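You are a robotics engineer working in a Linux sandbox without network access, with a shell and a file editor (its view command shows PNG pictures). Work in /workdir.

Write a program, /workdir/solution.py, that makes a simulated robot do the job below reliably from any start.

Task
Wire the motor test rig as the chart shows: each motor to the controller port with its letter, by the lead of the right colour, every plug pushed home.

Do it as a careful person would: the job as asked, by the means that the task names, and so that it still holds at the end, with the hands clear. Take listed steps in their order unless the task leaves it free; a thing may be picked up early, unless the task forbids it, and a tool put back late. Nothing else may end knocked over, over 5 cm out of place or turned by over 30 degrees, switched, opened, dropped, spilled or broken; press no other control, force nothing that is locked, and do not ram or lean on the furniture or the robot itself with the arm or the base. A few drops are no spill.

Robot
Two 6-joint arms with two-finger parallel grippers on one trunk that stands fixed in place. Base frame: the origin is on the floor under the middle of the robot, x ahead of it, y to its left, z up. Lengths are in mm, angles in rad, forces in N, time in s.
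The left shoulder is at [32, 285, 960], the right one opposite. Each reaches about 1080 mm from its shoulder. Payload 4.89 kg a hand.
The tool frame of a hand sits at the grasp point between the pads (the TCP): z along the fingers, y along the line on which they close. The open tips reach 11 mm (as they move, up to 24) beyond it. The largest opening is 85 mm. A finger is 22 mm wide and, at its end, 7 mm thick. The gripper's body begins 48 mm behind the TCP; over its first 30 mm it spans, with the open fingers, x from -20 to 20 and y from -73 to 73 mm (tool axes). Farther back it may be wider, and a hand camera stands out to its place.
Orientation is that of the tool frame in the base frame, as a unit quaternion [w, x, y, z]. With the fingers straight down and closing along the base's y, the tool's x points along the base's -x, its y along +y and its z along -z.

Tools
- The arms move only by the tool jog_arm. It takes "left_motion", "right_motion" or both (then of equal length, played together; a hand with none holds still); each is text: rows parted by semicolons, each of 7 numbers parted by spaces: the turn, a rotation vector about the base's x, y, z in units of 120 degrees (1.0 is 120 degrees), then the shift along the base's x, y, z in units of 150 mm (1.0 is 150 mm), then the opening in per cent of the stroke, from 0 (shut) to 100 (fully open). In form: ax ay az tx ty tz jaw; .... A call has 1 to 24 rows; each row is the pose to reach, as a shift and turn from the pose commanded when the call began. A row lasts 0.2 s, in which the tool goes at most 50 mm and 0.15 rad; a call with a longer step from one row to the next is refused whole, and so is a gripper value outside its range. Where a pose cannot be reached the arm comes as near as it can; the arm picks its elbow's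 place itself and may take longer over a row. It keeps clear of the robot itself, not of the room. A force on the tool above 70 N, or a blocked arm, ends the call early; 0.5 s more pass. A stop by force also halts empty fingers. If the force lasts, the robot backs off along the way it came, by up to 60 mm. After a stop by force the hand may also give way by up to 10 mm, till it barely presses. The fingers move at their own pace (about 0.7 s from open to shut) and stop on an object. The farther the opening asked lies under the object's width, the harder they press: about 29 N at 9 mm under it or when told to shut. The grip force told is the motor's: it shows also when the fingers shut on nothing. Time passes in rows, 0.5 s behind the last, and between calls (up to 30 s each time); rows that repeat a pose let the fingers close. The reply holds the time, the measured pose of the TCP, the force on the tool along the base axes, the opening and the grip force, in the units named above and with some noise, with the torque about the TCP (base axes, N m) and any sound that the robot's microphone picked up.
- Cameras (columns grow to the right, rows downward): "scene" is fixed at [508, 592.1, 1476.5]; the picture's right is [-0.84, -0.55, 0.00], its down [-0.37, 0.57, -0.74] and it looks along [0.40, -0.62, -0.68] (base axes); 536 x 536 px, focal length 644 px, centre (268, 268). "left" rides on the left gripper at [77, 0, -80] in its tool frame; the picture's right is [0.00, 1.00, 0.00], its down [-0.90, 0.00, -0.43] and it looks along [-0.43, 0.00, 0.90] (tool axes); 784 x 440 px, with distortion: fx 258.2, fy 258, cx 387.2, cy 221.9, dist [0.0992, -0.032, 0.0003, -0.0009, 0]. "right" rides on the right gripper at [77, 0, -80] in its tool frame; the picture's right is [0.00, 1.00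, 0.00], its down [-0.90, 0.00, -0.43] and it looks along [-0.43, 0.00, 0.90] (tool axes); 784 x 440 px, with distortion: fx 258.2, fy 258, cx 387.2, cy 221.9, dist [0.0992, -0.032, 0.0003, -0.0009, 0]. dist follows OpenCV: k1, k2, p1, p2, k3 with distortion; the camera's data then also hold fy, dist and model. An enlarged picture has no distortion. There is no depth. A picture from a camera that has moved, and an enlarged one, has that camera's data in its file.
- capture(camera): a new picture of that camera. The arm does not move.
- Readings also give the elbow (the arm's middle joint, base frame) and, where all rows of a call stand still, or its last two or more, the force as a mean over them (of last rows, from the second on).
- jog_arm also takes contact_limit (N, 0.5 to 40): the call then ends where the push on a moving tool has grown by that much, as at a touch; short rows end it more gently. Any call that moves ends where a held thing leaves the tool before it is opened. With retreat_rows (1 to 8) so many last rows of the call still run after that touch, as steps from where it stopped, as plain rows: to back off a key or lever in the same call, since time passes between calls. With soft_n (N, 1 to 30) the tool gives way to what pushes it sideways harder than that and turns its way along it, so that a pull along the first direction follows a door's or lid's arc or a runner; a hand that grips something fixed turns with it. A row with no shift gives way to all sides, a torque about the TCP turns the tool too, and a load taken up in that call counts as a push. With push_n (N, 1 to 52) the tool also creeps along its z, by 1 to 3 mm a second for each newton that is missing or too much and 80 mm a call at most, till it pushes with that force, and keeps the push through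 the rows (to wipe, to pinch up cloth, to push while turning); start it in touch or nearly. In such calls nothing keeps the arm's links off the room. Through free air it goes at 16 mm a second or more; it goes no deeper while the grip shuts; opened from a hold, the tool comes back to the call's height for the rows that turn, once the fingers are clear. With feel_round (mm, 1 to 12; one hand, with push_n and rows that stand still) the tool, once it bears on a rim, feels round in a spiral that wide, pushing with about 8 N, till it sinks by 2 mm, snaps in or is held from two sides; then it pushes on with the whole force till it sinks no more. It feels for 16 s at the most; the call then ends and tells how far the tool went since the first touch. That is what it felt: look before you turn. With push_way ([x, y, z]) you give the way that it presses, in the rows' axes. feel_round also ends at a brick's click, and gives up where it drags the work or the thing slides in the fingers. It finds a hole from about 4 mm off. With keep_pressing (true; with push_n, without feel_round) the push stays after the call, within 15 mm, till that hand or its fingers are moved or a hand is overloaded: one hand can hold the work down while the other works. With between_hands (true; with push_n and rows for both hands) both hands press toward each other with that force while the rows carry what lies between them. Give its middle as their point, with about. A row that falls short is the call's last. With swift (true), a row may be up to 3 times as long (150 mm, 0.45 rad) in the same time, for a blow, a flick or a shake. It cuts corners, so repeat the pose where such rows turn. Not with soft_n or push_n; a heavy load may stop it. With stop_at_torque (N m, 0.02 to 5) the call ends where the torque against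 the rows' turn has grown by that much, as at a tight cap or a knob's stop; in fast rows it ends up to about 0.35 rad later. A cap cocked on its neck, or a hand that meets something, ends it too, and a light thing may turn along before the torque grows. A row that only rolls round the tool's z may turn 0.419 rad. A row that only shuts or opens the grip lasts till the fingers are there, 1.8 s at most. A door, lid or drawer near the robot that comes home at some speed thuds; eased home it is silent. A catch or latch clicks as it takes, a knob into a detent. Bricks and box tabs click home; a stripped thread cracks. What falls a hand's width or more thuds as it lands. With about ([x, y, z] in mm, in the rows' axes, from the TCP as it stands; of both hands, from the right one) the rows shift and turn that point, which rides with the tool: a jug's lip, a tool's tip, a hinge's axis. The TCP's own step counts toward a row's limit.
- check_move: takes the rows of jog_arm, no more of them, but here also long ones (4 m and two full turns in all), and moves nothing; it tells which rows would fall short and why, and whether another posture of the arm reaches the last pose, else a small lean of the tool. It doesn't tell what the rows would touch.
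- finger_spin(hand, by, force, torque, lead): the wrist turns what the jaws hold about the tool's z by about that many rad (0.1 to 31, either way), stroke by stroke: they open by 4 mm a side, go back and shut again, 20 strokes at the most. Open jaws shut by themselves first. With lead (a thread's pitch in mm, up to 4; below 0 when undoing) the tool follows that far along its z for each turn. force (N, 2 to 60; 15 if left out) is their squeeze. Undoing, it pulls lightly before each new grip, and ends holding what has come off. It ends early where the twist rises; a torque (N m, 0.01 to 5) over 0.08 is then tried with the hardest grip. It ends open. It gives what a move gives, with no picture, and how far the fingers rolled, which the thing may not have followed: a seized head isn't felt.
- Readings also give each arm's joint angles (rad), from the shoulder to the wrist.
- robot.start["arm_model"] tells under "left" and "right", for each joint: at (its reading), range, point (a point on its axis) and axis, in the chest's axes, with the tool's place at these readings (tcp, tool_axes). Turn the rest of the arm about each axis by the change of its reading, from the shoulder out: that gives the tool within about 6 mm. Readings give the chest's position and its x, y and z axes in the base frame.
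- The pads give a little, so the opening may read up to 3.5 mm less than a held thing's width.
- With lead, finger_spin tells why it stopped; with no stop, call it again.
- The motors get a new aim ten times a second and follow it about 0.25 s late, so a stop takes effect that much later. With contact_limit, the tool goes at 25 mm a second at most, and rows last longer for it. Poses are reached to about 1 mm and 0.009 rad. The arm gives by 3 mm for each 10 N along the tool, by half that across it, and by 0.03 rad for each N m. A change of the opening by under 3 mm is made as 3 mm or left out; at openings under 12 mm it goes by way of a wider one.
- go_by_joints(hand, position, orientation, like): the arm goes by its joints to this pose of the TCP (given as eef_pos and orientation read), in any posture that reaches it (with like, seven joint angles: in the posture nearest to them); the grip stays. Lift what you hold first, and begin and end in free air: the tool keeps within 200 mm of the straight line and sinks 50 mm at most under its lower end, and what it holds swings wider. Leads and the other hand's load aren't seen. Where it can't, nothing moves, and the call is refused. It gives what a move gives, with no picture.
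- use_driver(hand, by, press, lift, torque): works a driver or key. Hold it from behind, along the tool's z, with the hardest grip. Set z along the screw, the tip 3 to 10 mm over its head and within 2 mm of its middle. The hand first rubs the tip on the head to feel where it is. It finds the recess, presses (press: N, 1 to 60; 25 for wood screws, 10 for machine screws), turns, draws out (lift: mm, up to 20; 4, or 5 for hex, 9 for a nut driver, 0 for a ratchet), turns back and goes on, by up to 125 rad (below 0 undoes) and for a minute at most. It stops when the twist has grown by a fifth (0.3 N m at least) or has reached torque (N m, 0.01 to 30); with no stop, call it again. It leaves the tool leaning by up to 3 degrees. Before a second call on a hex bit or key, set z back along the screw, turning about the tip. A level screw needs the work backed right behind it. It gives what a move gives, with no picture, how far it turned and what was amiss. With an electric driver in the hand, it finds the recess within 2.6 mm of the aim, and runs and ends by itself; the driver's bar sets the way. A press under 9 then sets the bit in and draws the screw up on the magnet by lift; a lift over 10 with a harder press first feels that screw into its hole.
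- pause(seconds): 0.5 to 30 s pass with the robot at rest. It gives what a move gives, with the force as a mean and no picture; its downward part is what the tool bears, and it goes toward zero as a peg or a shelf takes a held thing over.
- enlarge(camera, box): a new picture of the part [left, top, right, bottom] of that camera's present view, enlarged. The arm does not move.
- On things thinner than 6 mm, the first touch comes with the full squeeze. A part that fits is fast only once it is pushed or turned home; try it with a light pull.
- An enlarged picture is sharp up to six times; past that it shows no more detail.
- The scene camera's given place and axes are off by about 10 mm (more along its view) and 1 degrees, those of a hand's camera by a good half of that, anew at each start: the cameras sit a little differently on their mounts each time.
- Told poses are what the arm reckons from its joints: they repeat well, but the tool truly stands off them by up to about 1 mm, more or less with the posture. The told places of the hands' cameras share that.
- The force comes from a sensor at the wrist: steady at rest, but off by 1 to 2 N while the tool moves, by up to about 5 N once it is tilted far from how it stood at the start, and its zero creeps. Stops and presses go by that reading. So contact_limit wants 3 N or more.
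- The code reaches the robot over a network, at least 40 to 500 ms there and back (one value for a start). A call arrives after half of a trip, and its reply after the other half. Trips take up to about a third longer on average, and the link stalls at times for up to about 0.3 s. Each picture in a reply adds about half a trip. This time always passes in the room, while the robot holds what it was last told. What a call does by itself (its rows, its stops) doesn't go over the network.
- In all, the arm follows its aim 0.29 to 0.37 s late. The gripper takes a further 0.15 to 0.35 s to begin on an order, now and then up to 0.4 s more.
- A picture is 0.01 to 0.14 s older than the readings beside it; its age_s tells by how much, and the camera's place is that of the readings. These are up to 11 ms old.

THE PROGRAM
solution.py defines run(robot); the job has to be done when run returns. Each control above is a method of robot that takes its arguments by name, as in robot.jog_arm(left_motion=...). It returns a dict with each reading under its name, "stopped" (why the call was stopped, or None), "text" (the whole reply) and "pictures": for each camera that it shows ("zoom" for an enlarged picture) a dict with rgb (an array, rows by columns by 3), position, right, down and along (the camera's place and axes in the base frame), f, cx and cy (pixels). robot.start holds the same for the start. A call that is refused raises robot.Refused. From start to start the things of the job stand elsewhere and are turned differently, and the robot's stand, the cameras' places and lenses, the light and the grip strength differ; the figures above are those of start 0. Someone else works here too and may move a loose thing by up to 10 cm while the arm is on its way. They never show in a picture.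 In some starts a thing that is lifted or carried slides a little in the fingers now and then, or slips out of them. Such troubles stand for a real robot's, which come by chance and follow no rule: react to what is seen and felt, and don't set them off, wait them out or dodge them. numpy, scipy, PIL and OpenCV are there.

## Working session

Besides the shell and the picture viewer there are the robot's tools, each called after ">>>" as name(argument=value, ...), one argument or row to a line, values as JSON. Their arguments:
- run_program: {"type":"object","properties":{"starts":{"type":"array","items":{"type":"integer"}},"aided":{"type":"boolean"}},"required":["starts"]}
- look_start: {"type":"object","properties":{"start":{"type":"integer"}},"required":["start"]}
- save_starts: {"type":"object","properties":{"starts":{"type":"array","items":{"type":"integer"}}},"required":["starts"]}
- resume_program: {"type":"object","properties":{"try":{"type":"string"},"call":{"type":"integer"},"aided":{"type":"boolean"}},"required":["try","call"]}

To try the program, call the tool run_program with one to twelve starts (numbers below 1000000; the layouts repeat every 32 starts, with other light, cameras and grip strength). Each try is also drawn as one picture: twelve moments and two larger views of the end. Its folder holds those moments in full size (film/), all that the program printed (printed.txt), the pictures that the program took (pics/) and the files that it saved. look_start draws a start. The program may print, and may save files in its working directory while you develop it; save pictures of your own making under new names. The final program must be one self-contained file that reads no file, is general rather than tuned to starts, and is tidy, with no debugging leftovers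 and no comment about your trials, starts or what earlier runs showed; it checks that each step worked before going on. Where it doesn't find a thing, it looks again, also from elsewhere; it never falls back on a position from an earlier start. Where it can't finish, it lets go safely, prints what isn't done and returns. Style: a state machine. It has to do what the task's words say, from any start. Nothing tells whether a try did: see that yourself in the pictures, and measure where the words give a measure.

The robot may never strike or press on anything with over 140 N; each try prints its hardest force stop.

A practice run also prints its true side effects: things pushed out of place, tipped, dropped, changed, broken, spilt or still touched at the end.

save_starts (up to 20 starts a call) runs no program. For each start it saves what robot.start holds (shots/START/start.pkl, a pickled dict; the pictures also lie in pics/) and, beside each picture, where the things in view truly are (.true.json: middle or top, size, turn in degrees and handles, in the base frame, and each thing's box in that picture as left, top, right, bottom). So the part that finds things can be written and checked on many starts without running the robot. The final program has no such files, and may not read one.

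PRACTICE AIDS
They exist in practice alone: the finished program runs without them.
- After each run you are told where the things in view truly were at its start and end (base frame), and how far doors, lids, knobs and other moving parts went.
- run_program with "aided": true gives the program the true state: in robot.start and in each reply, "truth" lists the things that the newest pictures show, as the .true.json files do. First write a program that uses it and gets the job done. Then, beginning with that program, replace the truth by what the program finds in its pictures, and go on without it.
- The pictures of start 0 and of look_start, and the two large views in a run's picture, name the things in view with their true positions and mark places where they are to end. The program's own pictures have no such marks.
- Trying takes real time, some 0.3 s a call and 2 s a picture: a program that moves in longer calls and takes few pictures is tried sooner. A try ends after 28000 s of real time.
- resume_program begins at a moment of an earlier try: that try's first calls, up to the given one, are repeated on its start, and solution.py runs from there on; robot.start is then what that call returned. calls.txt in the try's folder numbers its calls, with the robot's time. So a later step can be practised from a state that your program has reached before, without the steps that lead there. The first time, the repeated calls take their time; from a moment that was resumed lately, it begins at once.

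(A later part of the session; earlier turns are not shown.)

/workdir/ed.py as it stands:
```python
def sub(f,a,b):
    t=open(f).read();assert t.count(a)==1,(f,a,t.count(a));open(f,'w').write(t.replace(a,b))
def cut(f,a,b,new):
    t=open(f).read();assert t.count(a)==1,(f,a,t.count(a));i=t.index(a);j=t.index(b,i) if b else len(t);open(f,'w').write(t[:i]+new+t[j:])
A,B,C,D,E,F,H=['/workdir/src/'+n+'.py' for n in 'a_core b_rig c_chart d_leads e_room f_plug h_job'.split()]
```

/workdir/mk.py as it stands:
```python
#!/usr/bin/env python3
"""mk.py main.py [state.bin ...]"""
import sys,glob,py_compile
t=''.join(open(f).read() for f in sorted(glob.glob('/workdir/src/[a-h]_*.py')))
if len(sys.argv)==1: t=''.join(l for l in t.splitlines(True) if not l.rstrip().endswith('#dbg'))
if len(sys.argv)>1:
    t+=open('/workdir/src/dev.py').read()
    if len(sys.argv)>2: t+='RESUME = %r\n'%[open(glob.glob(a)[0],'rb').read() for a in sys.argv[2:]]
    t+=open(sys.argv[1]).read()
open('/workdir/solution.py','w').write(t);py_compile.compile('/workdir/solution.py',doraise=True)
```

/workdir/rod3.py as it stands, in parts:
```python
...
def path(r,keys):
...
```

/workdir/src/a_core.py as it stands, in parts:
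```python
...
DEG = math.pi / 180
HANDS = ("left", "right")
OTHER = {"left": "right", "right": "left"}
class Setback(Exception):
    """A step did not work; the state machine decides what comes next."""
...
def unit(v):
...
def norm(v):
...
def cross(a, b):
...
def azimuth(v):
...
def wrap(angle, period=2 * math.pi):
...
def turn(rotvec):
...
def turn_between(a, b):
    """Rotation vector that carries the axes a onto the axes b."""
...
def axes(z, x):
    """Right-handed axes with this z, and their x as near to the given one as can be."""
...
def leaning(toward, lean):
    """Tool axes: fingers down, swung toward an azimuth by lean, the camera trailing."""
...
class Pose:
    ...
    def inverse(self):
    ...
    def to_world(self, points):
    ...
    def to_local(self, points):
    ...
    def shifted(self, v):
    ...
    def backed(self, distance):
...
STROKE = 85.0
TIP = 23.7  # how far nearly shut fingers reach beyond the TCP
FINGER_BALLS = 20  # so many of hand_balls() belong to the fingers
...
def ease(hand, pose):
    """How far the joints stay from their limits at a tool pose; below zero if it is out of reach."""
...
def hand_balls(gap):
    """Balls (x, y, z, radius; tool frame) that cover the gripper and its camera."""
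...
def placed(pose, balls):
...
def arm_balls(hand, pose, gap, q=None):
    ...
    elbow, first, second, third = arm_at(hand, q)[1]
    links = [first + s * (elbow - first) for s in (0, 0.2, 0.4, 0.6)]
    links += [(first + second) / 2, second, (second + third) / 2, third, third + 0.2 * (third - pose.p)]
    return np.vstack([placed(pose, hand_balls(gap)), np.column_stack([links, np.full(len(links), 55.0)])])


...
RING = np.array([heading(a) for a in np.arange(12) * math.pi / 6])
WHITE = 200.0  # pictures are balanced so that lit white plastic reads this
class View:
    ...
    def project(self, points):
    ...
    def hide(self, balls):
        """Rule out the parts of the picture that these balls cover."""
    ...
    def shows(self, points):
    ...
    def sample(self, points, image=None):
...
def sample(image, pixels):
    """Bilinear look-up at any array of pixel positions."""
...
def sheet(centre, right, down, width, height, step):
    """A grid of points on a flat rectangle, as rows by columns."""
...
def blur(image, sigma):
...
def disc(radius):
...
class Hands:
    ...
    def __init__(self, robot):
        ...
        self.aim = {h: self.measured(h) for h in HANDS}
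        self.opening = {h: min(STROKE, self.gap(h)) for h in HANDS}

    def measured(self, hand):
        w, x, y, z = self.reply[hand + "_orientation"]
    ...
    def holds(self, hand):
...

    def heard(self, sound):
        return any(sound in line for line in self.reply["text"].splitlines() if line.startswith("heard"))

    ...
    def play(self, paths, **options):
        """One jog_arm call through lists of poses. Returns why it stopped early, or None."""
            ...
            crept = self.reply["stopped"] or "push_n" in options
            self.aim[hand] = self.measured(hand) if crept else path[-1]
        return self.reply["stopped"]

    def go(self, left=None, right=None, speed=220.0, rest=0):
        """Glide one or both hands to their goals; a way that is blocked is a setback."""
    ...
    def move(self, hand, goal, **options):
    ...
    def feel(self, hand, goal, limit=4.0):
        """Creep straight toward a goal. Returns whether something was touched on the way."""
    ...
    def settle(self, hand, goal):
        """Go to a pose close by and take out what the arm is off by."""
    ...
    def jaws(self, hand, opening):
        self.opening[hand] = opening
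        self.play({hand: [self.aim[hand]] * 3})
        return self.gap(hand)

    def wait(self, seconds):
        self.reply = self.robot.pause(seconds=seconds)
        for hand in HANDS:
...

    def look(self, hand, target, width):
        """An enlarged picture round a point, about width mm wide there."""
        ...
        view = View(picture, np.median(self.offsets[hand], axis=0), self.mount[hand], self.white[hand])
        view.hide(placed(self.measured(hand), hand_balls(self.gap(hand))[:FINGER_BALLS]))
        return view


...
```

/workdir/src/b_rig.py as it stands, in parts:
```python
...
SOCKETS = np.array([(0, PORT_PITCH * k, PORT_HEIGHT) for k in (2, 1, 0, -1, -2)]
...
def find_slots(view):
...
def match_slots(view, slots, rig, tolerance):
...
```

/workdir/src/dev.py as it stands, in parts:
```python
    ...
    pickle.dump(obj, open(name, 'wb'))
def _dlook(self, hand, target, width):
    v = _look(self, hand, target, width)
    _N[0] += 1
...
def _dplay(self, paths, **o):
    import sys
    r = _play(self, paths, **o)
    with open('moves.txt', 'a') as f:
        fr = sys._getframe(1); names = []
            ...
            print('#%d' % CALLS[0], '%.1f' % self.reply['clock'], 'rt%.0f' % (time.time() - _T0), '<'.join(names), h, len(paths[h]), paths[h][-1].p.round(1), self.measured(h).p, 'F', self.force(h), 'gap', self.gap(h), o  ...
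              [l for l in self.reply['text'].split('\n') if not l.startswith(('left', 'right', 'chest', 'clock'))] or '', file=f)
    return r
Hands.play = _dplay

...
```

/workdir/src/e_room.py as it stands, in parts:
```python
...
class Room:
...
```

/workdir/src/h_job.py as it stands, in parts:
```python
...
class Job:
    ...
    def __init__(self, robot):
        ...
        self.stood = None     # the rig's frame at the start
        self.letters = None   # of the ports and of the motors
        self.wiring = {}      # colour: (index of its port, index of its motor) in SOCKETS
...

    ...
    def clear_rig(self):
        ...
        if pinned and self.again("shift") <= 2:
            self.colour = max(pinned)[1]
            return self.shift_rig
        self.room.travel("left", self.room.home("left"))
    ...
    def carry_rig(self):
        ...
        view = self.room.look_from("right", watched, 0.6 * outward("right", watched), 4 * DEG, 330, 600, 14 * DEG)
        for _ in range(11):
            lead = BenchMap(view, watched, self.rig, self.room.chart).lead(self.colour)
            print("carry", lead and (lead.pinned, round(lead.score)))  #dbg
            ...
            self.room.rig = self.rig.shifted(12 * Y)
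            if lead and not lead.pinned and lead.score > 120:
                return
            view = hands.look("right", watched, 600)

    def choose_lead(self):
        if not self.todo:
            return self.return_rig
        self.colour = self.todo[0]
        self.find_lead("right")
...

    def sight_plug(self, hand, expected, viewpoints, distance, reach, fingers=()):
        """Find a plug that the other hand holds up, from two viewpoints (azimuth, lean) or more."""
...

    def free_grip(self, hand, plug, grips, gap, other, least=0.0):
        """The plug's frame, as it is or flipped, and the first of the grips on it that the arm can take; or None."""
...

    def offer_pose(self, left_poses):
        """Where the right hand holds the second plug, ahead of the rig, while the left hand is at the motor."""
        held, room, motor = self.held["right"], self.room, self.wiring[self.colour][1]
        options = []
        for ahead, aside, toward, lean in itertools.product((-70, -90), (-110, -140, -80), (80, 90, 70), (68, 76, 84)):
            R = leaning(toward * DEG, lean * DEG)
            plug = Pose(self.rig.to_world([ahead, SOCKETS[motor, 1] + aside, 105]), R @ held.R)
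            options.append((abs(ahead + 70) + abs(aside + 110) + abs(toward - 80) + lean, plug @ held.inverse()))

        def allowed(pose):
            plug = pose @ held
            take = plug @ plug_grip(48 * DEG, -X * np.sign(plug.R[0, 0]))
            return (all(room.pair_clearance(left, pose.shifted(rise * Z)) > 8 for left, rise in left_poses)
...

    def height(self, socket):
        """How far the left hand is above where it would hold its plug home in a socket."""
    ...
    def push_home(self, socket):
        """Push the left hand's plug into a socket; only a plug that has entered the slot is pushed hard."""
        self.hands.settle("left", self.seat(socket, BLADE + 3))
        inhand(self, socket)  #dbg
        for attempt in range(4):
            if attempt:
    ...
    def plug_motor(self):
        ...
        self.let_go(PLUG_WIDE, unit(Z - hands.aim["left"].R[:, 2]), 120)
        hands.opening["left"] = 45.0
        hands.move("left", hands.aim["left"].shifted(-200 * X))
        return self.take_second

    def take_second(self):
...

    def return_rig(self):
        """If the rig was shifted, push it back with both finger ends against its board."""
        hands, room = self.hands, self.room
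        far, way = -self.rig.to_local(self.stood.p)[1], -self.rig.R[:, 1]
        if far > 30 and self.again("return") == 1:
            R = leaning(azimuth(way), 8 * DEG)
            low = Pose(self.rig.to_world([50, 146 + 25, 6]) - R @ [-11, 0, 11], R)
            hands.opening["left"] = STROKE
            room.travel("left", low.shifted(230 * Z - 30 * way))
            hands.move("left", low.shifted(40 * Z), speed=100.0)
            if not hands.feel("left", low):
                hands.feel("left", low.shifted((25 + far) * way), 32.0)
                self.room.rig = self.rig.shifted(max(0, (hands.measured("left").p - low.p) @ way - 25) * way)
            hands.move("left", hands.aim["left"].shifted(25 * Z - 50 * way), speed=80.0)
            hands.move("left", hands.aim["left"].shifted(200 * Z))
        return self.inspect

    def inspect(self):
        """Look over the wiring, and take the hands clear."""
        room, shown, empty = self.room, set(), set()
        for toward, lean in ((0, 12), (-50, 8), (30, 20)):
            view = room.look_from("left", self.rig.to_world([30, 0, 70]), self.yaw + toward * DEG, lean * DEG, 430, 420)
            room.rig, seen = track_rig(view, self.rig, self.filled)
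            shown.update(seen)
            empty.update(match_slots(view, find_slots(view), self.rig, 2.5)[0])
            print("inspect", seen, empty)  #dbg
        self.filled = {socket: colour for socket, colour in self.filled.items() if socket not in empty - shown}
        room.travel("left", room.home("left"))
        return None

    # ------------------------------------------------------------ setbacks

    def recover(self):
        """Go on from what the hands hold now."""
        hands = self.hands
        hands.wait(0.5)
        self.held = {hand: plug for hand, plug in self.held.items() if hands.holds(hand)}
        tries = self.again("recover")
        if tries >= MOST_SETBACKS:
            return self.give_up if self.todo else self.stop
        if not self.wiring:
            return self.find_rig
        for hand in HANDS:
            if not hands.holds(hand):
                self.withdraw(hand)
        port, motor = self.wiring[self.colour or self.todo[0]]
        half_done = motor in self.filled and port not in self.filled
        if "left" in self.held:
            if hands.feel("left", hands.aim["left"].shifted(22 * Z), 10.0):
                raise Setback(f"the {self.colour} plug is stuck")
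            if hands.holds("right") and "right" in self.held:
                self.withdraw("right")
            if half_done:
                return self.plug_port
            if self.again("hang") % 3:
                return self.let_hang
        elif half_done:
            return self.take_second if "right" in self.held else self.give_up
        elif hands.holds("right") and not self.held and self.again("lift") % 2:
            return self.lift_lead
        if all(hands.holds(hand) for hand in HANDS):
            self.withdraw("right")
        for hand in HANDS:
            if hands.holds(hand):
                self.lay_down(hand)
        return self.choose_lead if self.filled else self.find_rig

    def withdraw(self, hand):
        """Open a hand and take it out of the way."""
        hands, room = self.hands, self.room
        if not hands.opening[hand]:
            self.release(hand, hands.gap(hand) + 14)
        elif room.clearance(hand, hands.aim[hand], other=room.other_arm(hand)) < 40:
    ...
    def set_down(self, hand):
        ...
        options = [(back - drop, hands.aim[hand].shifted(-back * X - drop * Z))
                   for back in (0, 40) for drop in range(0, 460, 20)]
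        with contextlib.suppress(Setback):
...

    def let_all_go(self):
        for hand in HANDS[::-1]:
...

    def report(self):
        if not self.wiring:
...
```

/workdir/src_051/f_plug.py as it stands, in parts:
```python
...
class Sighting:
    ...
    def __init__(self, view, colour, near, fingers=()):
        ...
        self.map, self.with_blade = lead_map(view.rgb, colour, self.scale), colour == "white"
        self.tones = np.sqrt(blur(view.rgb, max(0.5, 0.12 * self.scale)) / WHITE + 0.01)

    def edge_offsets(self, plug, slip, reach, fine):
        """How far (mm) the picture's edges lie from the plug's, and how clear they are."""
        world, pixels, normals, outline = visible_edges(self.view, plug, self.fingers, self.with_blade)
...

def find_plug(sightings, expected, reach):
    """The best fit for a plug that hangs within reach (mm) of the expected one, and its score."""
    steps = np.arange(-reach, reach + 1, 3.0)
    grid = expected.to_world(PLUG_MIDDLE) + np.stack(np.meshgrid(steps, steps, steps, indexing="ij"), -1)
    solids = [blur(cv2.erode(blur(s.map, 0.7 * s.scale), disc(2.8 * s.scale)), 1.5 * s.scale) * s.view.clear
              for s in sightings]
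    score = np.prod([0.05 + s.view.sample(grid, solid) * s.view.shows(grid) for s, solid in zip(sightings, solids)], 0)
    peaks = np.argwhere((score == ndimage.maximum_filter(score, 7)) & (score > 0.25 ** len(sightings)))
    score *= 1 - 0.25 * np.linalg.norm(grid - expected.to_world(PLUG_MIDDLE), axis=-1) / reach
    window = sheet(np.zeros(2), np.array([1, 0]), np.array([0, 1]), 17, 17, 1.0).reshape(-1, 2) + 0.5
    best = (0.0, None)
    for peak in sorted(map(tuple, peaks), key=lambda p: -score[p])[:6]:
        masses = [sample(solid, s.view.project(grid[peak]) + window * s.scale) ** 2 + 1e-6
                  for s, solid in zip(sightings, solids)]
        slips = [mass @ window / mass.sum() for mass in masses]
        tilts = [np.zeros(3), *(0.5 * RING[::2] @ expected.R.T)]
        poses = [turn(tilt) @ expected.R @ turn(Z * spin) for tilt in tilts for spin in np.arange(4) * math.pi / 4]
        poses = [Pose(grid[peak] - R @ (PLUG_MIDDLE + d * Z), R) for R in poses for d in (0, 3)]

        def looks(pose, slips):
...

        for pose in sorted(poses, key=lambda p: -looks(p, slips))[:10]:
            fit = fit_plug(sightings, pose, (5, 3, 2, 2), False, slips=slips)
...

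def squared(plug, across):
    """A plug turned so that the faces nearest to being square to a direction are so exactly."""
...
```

View /workdir/v/a.jpg

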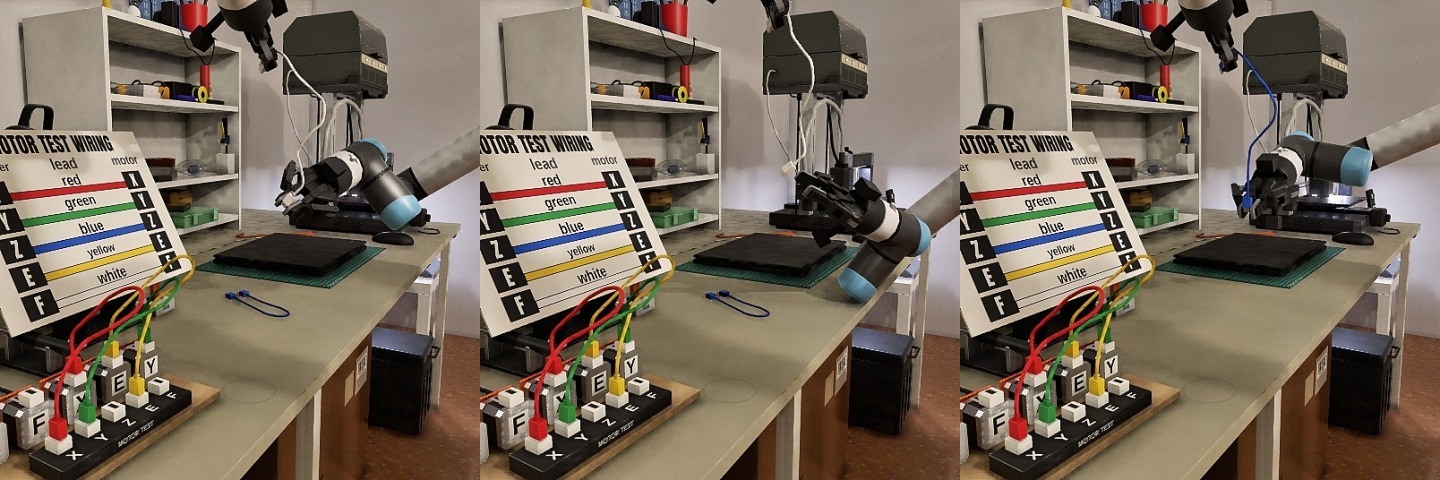

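```bash
cd /workdir && cp -r src src_053 && cat > e5.py <<'EOF'
from ed import *
# wrist caps
sub(A,'''    links = [first + s * (elbow - first) for s in (0, 0.2, 0.4, 0.6)]
    links += [(first + second) / 2, second, (second + third) / 2, third, third + 0.2 * (third - pose.p)]
''','''    spans = ((first, elbow, (0.2, 0.4, 0.6)), (first, second, (-0.15, 0.15, 0.55)),
             (second, third, (-0.22, 0.1, 0.5)), (third, pose.p, (-0.2, 0)))
    links = [a + share * (b - a) for a, b, shares in spans for share in shares]
''')
# slips
sub(A,'''        self.opening = {h: min(STROKE, self.gap(h)) for h in HANDS}
''','''        self.opening = {h: min(STROKE, self.gap(h)) for h in HANDS}
        self.gripped = {}  # hand: the width of what it shut on
''')
sub(A,'''    def heard(self''','''    def holds_fast(self, hand):
        """Whether a hand still holds what it shut on."""
        return self.holds(hand) and self.gap(hand) > 0.55 * self.gripped.get(hand, np.inf)

    def check_hold(self, hand):
        if hand in self.gripped and not self.holds_fast(hand):
            del self.gripped[hand]
            raise Setback(f"something slipped in the {hand} fingers")

    def heard(self''')
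sub(A,'''            self.aim[hand] = self.measured(hand) if crept else path[-1]
''','''            self.aim[hand] = self.measured(hand) if crept else path[-1]
        for hand in paths:
            self.check_hold(hand)
''')
sub(A,'''        self.opening[hand] = opening
        self.play({hand: [self.aim[hand]] * 3})
''','''        self.opening[hand] = opening
        self.gripped.pop(hand, None)
        self.play({hand: [self.aim[hand]] * 3})
        if self.holds(hand):
            self.gripped[hand] = self.gap(hand)
''')
sub(A,'''    def look(self, hand, target, width):''','''    def look(self, hand, target, width, past_fingers=True):''')
sub(A,'''        view.hide(placed(self.measured(hand), hand_balls(self.gap(hand))[:FINGER_BALLS]))
''','''        if past_fingers:
            view.hide(placed(self.measured(hand), hand_balls(self.gap(hand))[:FINGER_BALLS]))
''')
sub('src/dev.py','def _dlook(self, hand, target, width):\n    v = _look(self, hand, target, width)','def _dlook(self, hand, target, width, **o):\n    v = _look(self, hand, target, width, **o)')
sub('src/dev.py','''    r = _play(self, paths, **o)
    with''','''    try: r = _play(self, paths, **o)
    except Setback as e: r = e
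    with''')
sub('src/dev.py','''or '', file=f)
    return r''','''or '', file=f)
    if isinstance(r, Setback): raise r
    return r''')
# plug helpers
sub(F,'''def find_plug(sightings, expected, reach):
    """The best fit for a plug that hangs within reach (mm) of the expected one, and its score."""
    steps = np.arange(-reach, reach + 1, 3.0)
    grid = expected.to_world(PLUG_MIDDLE) + np.stack(np.meshgrid(steps, steps, steps, indexing="ij"), -1)
    solids = [blur(cv2.erode(blur(s.map, 0.7 * s.scale), disc(2.8 * s.scale)), 1.5 * s.scale) * s.view.clear
              for s in sightings]
    score = np.prod([0.05 + s.view.sample(grid, solid) * s.view.shows(grid) for s, solid in zip(sightings, solids)], 0)
    peaks = np.argwhere((score == ndimage.maximum_filter(score, 7)) & (score > 0.25 ** len(sightings)))
    score *= 1 - 0.25 * np.linalg.norm(grid - expected.to_world(PLUG_MIDDLE), axis=-1) / reach
    window = sheet(np.zeros(2), np.array([1, 0]), np.array([0, 1]), 17, 17, 1.0).reshape(-1, 2) + 0.5
    best = (0.0, None)
    for peak in sorted(map(tuple, peaks), key=lambda p: -score[p])[:6]:
        masses = [sample(solid, s.view.project(grid[peak]) + window * s.scale) ** 2 + 1e-6
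                  for s, solid in zip(sightings, solids)]
        slips = [mass @ window / mass.sum() for mass in masses]
        tilts = [np.zeros(3), *(0.5 * RING[::2] @ expected.R.T)]
        poses = [turn(tilt) @ expected.R @ turn(Z * spin) for tilt in tilts for spin in np.arange(4) * math.pi / 4]
        poses = [Pose(grid[peak] - R @ (PLUG_MIDDLE + d * Z), R) for R in poses for d in (0, 3)]
''','''def plug_places(sightings, middle, reach, floor=0.05):
    """Points within reach (mm) of a middle where the pictures show something as thick as a plug, the best first."""
    steps = np.arange(-reach, reach + 1, max(3.0, reach / 50))
    grid = middle + np.stack(np.meshgrid(steps, steps, steps, indexing="ij"), -1)
    score = np.prod([floor + s.view.sample(grid, s.solid) * s.view.shows(grid) for s in sightings], 0)
    peaks = (score == ndimage.maximum_filter(score, 7)) & (score > (floor + 0.2) ** len(sightings))
    score *= 1 - 0.25 * np.linalg.norm(grid - middle, axis=-1) / reach
    return grid[peaks][np.argsort(-score[peaks])]


def find_plug(sightings, expected, reach, askew):
    """The best fit for a plug within reach (mm) of the expected one and tilted by up to askew from it; its score."""
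    window = sheet(np.zeros(2), np.array([1, 0]), np.array([0, 1]), 17, 17, 1.0).reshape(-1, 2) + 0.5
    tilts = [np.zeros(3)] + [angle * way for angle in np.arange(0.5, askew + 0.1, 0.5)
                             for way in RING[::1 if math.sin(angle) > 0.7 else 2]]
    turns = [expected.R @ turn(tilt) @ turn(Z * spin) for tilt in tilts for spin in np.arange(4) * math.pi / 4]
    best = (0.0, None)
    for place in plug_places(sightings, expected.to_world(PLUG_MIDDLE), reach)[:6]:
        masses = [sample(s.solid, s.view.project(place) + window * s.scale) ** 2 + 1e-6 for s in sightings]
        slips = [mass @ window / mass.sum() for mass in masses]
        poses = [Pose(place - R @ (PLUG_MIDDLE + d * Z), R) for R in turns for d in (0, 3)]
''')
sub(F,'''key=lambda p: -looks(p, slips))[:10]:''','''key=lambda p: -looks(p, slips))[:10 if askew < 1 else 24]:''')
sub(F,'''        self.tones = np.sqrt(blur(view.rgb, max(0.5, 0.12 * self.scale)) / WHITE + 0.01)
''','''        self.tones = np.sqrt(blur(view.rgb, max(0.5, 0.12 * self.scale)) / WHITE + 0.01)
        thick = cv2.erode(blur(self.map, 0.7 * self.scale), disc(2.8 * self.scale))
        self.solid = blur(thick, 1.5 * self.scale) * view.clear
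''')
sub(F,'''def squared(''','''def slide(sighting, plug, across):
    """How far a plug has slid along its axis between fingers that close in a direction across it."""
    firmness = np.r_[np.where(np.abs(across @ plug.R[:, :2]) > 0.7, 0.02, 3.0), 0.02, 50, 50, 50]
    fits = [fit_plug([sighting], plug.backed(-far), (1.0, 0.7, 0.5), True, firmness) for far in np.arange(-6, 10, 1.5)]
    slides = [plug.to_local(fit.plug.p)[2] for fit in fits]
    return slides[np.argmax([fit.agreement[0] + 0.5 * sighting.fill(fit.plug) - 0.015 * abs(far)
                             for fit, far in zip(fits, slides)])]


def cord_behind(sightings, plug, length):
    """The point of the cord that far behind a plug, and the cord's direction there toward the plug."""
    along = np.arange(6, length + 12, 2.0)[:, None]
    bends = sheet(np.zeros(3), X, Y, 1.7, 1.7, 0.03).reshape(-1, 1, 3) / length
    bends = bends[np.linalg.norm(bends[:, 0], axis=1) < 0.85 / length]
    angle = 2 * np.linalg.norm(bends, axis=2, keepdims=True) * along + 1e-6
    aside = 2 * bends * along ** 2 * (1 - np.cos(angle)) / angle ** 2
    arcs = plug.to_world(aside - Z * (PLUG_BODY + along * np.sin(angle) / angle))
    best = arcs[np.prod([s.view.sample(arcs, blur(s.map, 1.5 * s.scale)) for s in sightings], 0).sum(1).argmax()]
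    at = np.abs(along[:, 0] - length).argmin()
    return best[at], unit(best[at - 1] - best[at + 1])


def squared(''')
# job
cut(H,'    def sight_plug(','    def free_grip(','''    def sight_plug(self, hand, expected, viewpoints, distance, reach, fingers=(), loose=False):
        """Find a plug from two viewpoints (azimuth, lean) or more; unless loose, the other hand holds it up."""
        middle = expected.to_world(PLUG_MIDDLE)
        cord = cord_above(middle, 0 if loose else self.hands.aim[OTHER[hand]].p[2] - middle[2])
        sightings, best = [], (0.0, None, None)
        for n, (toward, lean) in enumerate(np.radians(viewpoints)):
            wide = n > 2 and not loose
            view = self.room.look_from(hand, middle, toward, lean, distance + 60 * wide,
                                       460 if wide else 110 + 3.5 * reach, 8 * DEG, cord)
            sightings.append(Sighting(view, self.colour, middle, fingers))
            for other in sightings[-2::-1][:2]:
                pair = [other, sightings[-1]]
                fit, merit = find_plug(pair, expected, reach if n < 2 or loose else 100,
                                       3.0 if loose else 0.5 if n < 2 else 1.5)
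                print("plug fit", merit, fit and (fit.agreement, fit.slips.ravel()))  #dbg
                best = max(best, (merit, fit, pair), key=lambda found: found[0])
                if best[0] > (1.33 if n < 2 else 1.25 if n < len(viewpoints) - 1 else 1.1):
                    print("plug", desc(best[1].plug.shifted(-expected.p)))  #dbg
                    return best[1:]
        raise Setback(f"could not find the {self.colour} plug")

''')
cut(H,'    def offer_pose(','        def allowed(pose):\n            plug = pose @ held','''    def offer_pose(self, left_poses):
        """Where the right hand holds the second plug nose down, ahead of the rig, while the left one is at these poses."""
        held, room, motor = self.held["right"], self.room, self.wiring[self.colour][1]
        options = []
        for toward, lean, roll in itertools.product(range(40, 121, 10), (68, 76, 84, 92), (0, math.pi)):
            R = leaning(toward * DEG, lean * DEG) @ turn(Z * roll) @ held.R
            tilt, spin = math.acos(np.clip(-R[2, 2], -1, 1)) / DEG, wrap(azimuth(R[:, 0]) / DEG + 10, 180)
            options += [(abs(ahead + 70) + abs(aside + 110) + abs(spin) + 2 * max(0, tilt - 12) + lean,
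                         Pose(self.rig.to_world([ahead, SOCKETS[motor, 1] + aside, 105]), R) @ held.inverse())
                        for ahead in (-70, -90, -110) for aside in (-110, -140, -80) if tilt < 45 and abs(spin) < 45]

''')
sub(H,'''        self.hands.settle("left", self.seat(socket, BLADE + 3))
        inhand(self, socket)  #dbg
''','''        self.check_grip()
        self.hands.settle("left", self.seat(socket, BLADE + 3))
''')
sub(H,'''    def height(self, socket):''','''    def check_grip(self):
        """See how far the plug has slid in the left fingers."""
        hands = self.hands
        tool = hands.measured("left")
        plug = tool @ self.held["left"]
        view = hands.look("left", plug.to_world(PLUG_MIDDLE + 5 * Z), 60, past_fingers=False)
        far = slide(Sighting(view, self.colour, plug.p, finger_boxes(tool, hands.gap("left"))), plug, tool.R[:, 1])
        print("slide", far)  #dbg
        self.held["left"] = self.held["left"].backed(-far)

    def height(self, socket):''')
sub(H,'''        hands.opening["left"] = 45.0
        fit, sightings = self.sight_plug("left", hands.measured("right") @ self.held["right"],
                                         [(-70, 36), (-10, 36), (-45, 25), (-90, 30), (10, 20)], 250, 12,
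                                         finger_boxes(hands.measured("right"), PLUG_WIDE))''','''        hands.check_hold("right")
        hands.opening["left"] = 45.0
        fit, sightings = self.sight_plug("left", hands.measured("right") @ self.held["right"],
                                         [(-70, 36), (-10, 36), (-45, 25), (-90, 30), (10, 20)], 250,
                                         12 if hands.gap("right") > PLUG_THIN else 27,
                                         finger_boxes(hands.measured("right"), hands.gap("right")))''')
sub(H,'''        if not self.todo:
            return self.return_rig
''','''        if self.pinned and self.pinned not in self.todo:
            return self.return_rig
        if not self.todo:
            return self.inspect
''')
sub(H,'''            self.colour = max(pinned)[1]
''','''            self.colour = self.pinned = max(pinned)[1]
''')
sub(H,'''        self.letters = None ''','''        self.pinned = None    # colour of the lead for which the rig stands shifted
        self.letters = None ''')
sub(H,'''        for _ in range(11):
            lead =''','''        free = 0
        for _ in range(11):
            lead =''')
sub(H,'''            if lead and not lead.pinned and lead.score > 120:
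                return
''','''            free = free + 1 if lead and not lead.pinned else 0
            if free > 3 or free and lead.score > 120:
                return
''')
cut(H,'    def return_rig(','    # ------------------------------------------------------------ setbacks','''    def return_rig(self):
        """Push the shifted rig back with both finger ends against its board."""
        hands, room, self.pinned = self.hands, self.room, None
        far, way = -self.rig.to_local(self.stood.p)[1], -self.rig.R[:, 1]
        if far > 15:
            R = leaning(azimuth(way), 8 * DEG)
            low = Pose(self.rig.to_world([50, 146 + 25, 6]) - R @ [-11, 0, 11], R)
            hands.opening["left"] = STROKE
            room.travel("left", low.shifted(230 * Z - 30 * way))
            hands.move("left", low.shifted(40 * Z), speed=100.0)
            if not hands.feel("left", low):
                hands.feel("left", low.shifted((25 + far) * way), 32.0)
                room.rig = self.rig.shifted(max(0, (hands.measured("left").p - low.p) @ way - 25) * way)
            hands.move("left", hands.aim["left"].shifted(25 * Z - 50 * way), speed=80.0)
            hands.move("left", hands.aim["left"].shifted(200 * Z))
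            self.look_over([(0, 12)])
        return self.choose_lead

    def look_over(self, viewpoints):
        """Bring the rig's frame up to date from above. Returns the sockets that show an empty slot and no plug."""
        room, plugged, empty = self.room, set(), set()
        for toward, lean in np.radians(viewpoints):
            view = room.look_from("left", self.rig.to_world([30, 0, 70]), self.yaw + toward, lean, 430, 420)
            room.rig, seen = track_rig(view, self.rig, self.filled)
            plugged.update(socket for socket in seen if socket in self.filled)
            empty.update(match_slots(view, find_slots(view), self.rig, 2.5)[0])
            print("look over", np.array(seen), empty, self.stood.to_local(self.rig.p))  #dbg
        room.travel("left", room.home("left"))
        return empty - plugged

    def inspect(self):
        """See that every plug is still in its socket; both hands end clear of the rig."""
        for socket in self.look_over([(0, 12), (-50, 8), (30, 20)]):
            self.filled.pop(socket, None)
        return None

''')
cut(H,'    def recover(','    def withdraw(','''    def recover(self):
        """Go on from what the hands hold now."""
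        hands = self.hands
        hands.wait(0.5)
        # A plug that has slipped may have left its cord in the fingers.
        self.held = {hand: plug if hands.holds_fast(hand) else None
                     for hand, plug in self.held.items() if hands.holds(hand)}
        hands.gripped = {hand: width for hand, width in hands.gripped.items() if hands.holds_fast(hand)}
        if self.again("recover") >= MOST_SETBACKS:
            return self.give_up if self.todo else self.stop
        if not self.wiring:
            return self.find_rig
        for hand in HANDS:
            if not hands.holds(hand):
                self.withdraw(hand)
        if self.held.get("left"):
            if hands.feel("left", hands.aim["left"].shifted(22 * Z), 10.0):
                raise Setback(f"the {self.colour} plug is stuck")
            if "right" in self.held:
                self.withdraw("right")
            if self.again("left") % 3:
                return self.plug_port if self.half_done() else self.let_hang
        elif hands.holds_fast("right") and self.again("right") % 3:
            if self.half_done() and self.held.get("right") or not (self.half_done() or "right" in self.held):
                self.withdraw("left")
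                return self.offer_loose if self.half_done() else self.lift_lead
        self.put_away()
        return self.find_loose if self.half_done() else self.choose_lead if self.filled else self.find_rig

    def half_done(self):
        """Whether the present lead is in its motor and has yet to go into its port."""
        return self.colour in self.todo and self.wiring[self.colour][1] in self.filled

    def find_loose(self):
        """Look for the second plug where it has come to lie, and take the cord behind it with the right hand."""
        hands, room = self.hands, self.room
        motor = self.rig.to_world(SOCKETS[self.wiring[self.colour][1]])
        middle = motor + self.rig.R @ [-100, -30, -20]
        hands.opening["right"] = 60.0
        views = [room.look_from("right", middle, toward * DEG, lean * DEG, 430, 700)
                 for toward, lean in ((20, 5), (75, 28), (-10, 32))]
        places = [place for place in plug_places([Sighting(view, self.colour, middle) for view in views], middle, 220, 0.25)
                  if norm(place - motor) < 310 and -40 < place[2] - self.rig.p[2]
                  and cKDTree(self.rig.to_world(SOCKETS)).query(place)[0] > 15]
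        print("places", *[self.rig.to_local(p).round() for p in places[:6]])  #dbg
        for place in places[:3]:
            with contextlib.suppress(Setback):
                fit, sightings = self.sight_plug("right", Pose(place, axes(-X, Y)).backed(-PLUG_BODY / 2),
                                                 [(20, 8), (75, 30), (-10, 32), (45, 40)], 330, 15, loose=True)
                break
        else:
            raise Setback(f"could not find the loose {self.colour} plug")
        tru(self, "loose", fit.plug)  #dbg
        self.grip_loose(fit.plug, *cord_behind(sightings, fit.plug, 42 + 8 * (self.again("loose") % 3 == 2)))
        return self.offer_loose

    def grip_loose(self, plug, spot, course):
        """The right hand takes a cord at a spot in the air or on something, square to its plug's broad faces."""
        hands, room, gap = self.hands, self.room, 22.0
        wide = turn(cross(plug.R[:, 2], course)) @ plug.R[:, 0]
        options = []
        for side, roll, lean in itertools.product((1, -1), range(0, 360, 15), (0, 15, -15, 30, -30)):
            R = axes(course, Z if abs(course[2]) < 0.95 else X) @ turn(Z * roll * DEG)
            R = axes(R[:, 0], side * course) @ turn(Y * lean * DEG)
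            cost = 60 * (1 + R[2, 2]) + 60 * (1 - abs(R[:, 1] @ wide)) + 0.6 * abs(lean) + 15 * (side < 0)
            if abs(R[:, 1] @ wide) > 0.6:
                options.append((cost, Pose(spot - R @ [0, 0, TIP], R)))
        grip = first_of(options, lambda pose: min(ease("right", pose), ease("right", pose.backed(70))) > 0.05
                        and room.clearance("right", pose.backed(4), gap) > 0)
        print("loose", self.rig.to_local(spot), course, desc(plug), desc(grip))  #dbg
        hands.opening["right"] = gap
        room.travel("right", grip.backed(70), rest=1)
        if hands.feel("right", grip.backed(-9)):
            hands.move("right", hands.aim["right"].backed(0.7))
        if not 1.2 < hands.jaws("right", 0.0) < 5.0:
            self.release("right", gap)
            raise Setback(f"the fingers missed the {self.colour} cord")
        self.held["right"] = hands.measured("right").inverse() @ plug
        hands.feel("right", hands.aim["right"].shifted(40 * Z), 6.0)

    def offer_loose(self):
        """Take the second plug to where the left hand can get at it."""
        hands, room = self.hands, self.room
        offer = self.offer_pose([(room.home("left"), 0)])
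        if norm(offer.p - hands.aim["right"].p) > 30:
            over = Pose(np.r_[hands.aim["right"].p[:2], offer.p[2]], hands.aim["right"].R)
            for pose in (over, over.shifted(offer.p - over.p)):
                if ease("right", pose) > 0 and hands.feel("right", pose, 6.0):
                    raise Setback(f"the {self.colour} lead is caught on something")
        room.travel("right", offer, speed=100.0, rest=3)
        peek(self, "offer", 450)  #dbg
        return self.take_second

''')
cut(H,'    def let_all_go(','    def report(','''    def put_away(self):
        """Put down whatever the hands hold, and take them out of the way."""
        hands = self.hands
        if all(hands.holds(hand) for hand in HANDS):
            self.withdraw("right")
        for hand in HANDS:
            with contextlib.suppress(Setback):
                if hands.holds(hand) and self.colour in self.todo and not self.half_done():
                    self.lay_down(hand)
            if hands.holds(hand):
                self.set_down(hand)
            self.withdraw(hand)

    def give_up(self):
        """Let go of the present lead and go on to the next."""
        with contextlib.suppress(Setback):
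            self.put_away()
        self.todo = [colour for colour in self.todo if colour != (self.colour or self.todo[0])]
        return self.choose_lead

    def stop(self):
        if self.rig is not None:
            self.put_away()
        return None

''')
sub(H,'for back in (0, 40) for drop','for back in (0, 30, 60) for drop')
EOF
python3 e5.py && ./mk.py && cat > k37.py <<'EOF'
exec(open('st.py').read())
import sys
for f in sorted(glob.glob('runs/053_start[3456][25]/state_*_take_second.bin')):
    job=state(f);h=job.hands;motor=job.wiring[job.colour][1]
    job.held['left']=state(sorted(g for g in glob.glob(f.split('state_')[0]+'state_*_plug_motor.bin') if g<f)[-1]).held['left']
    t=time.time();o=job.offer_pose([(job.seat(motor,25),0)])
    print(f[9:],job.colour,(o.p-h.aim['right'].p).round(),(turn_between(o.R,h.aim['right'].R)/DEG).round(),round(time.time()-t,2))
EOF
python3 k37.py
```

```text
start35/state_100_take_second.bin green [0. 0. 0.] [ 0. -0. -0.] 0.01
start35/state_180_take_second.bin yellow [0. 0. 0.] [ 0. -0. -0.] 0.01
start35/state_262_take_second.bin red [0. 0. 0.] [-0. -0.  0.] 0.01
start35/state_343_take_second.bin white [0. 0. 0.] [ 0. -0.  0.] 0.01
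start35/state_434_take_second.bin blue [0. 0. 0.] [0. 0. 0.] 0.01
start42/state_082_take_second.bin green [0. 0. 0.] [-0. -0. -0.] 0.01
start42/state_169_take_second.bin yellow [0. 0. 0.] [ 0. -0. -0.] 0.01
start42/state_516_take_second.bin white [0. 0. 0.] [ 0. -0. -0.] 0.01
start42/state_616_take_second.bin blue [0. 0. 0.] [-0. -0. -0.] 0.01
start45/state_087_take_second.bin green [0. 0. 0.] [0. 0. 0.] 0.01
start45/state_178_take_second.bin yellow [0. 0. 0.] [ 0. -0. -0.] 0.01
start45/state_260_take_second.bin red [0. 0. 0.] [-0.  0.  0.] 0.01
start45/state_346_take_second.bin white [0. 0. 0.] [-0. -0. -0.] 0.01
start45/state_451_take_second.bin blue [0. 0. 0.] [ 0. -0.  0.] 0.01
start52/state_087_take_second.bin green [0. 0. 0.] [0. 0. 0.] 0.01
start52/state_179_take_second.bin yellow [0. 0. 0.] [0. 0. 0.] 0.01
start52/state_274_take_second.bin red [0. 0. 0.] [ 0.  0. -0.] 0.01
start52/state_363_take_second.bin white [0. 0. 0.] [-0. -0.  0.] 0.01
start52/state_451_take_second.bin blue [0. 0. 0.] [ 0. -0. -0.] 0.01
start55/state_082_take_second.bin green [0. 0. 0.] [-0. -0.  0.] 0.01
start55/state_173_take_second.bin yellow [0. 0. 0.] [ 0. -0. -0.] 0.01
start55/state_267_take_second.bin red [0. 0. 0.] [ 0. -0.  0.] 0.01
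start55/state_349_take_second.bin white [0. 0. 0.] [-0.  0.  0.] 0.01
start55/state_444_take_second.bin blue [0. 0. 0.] [ 0. -0. -0.] 0.01
```

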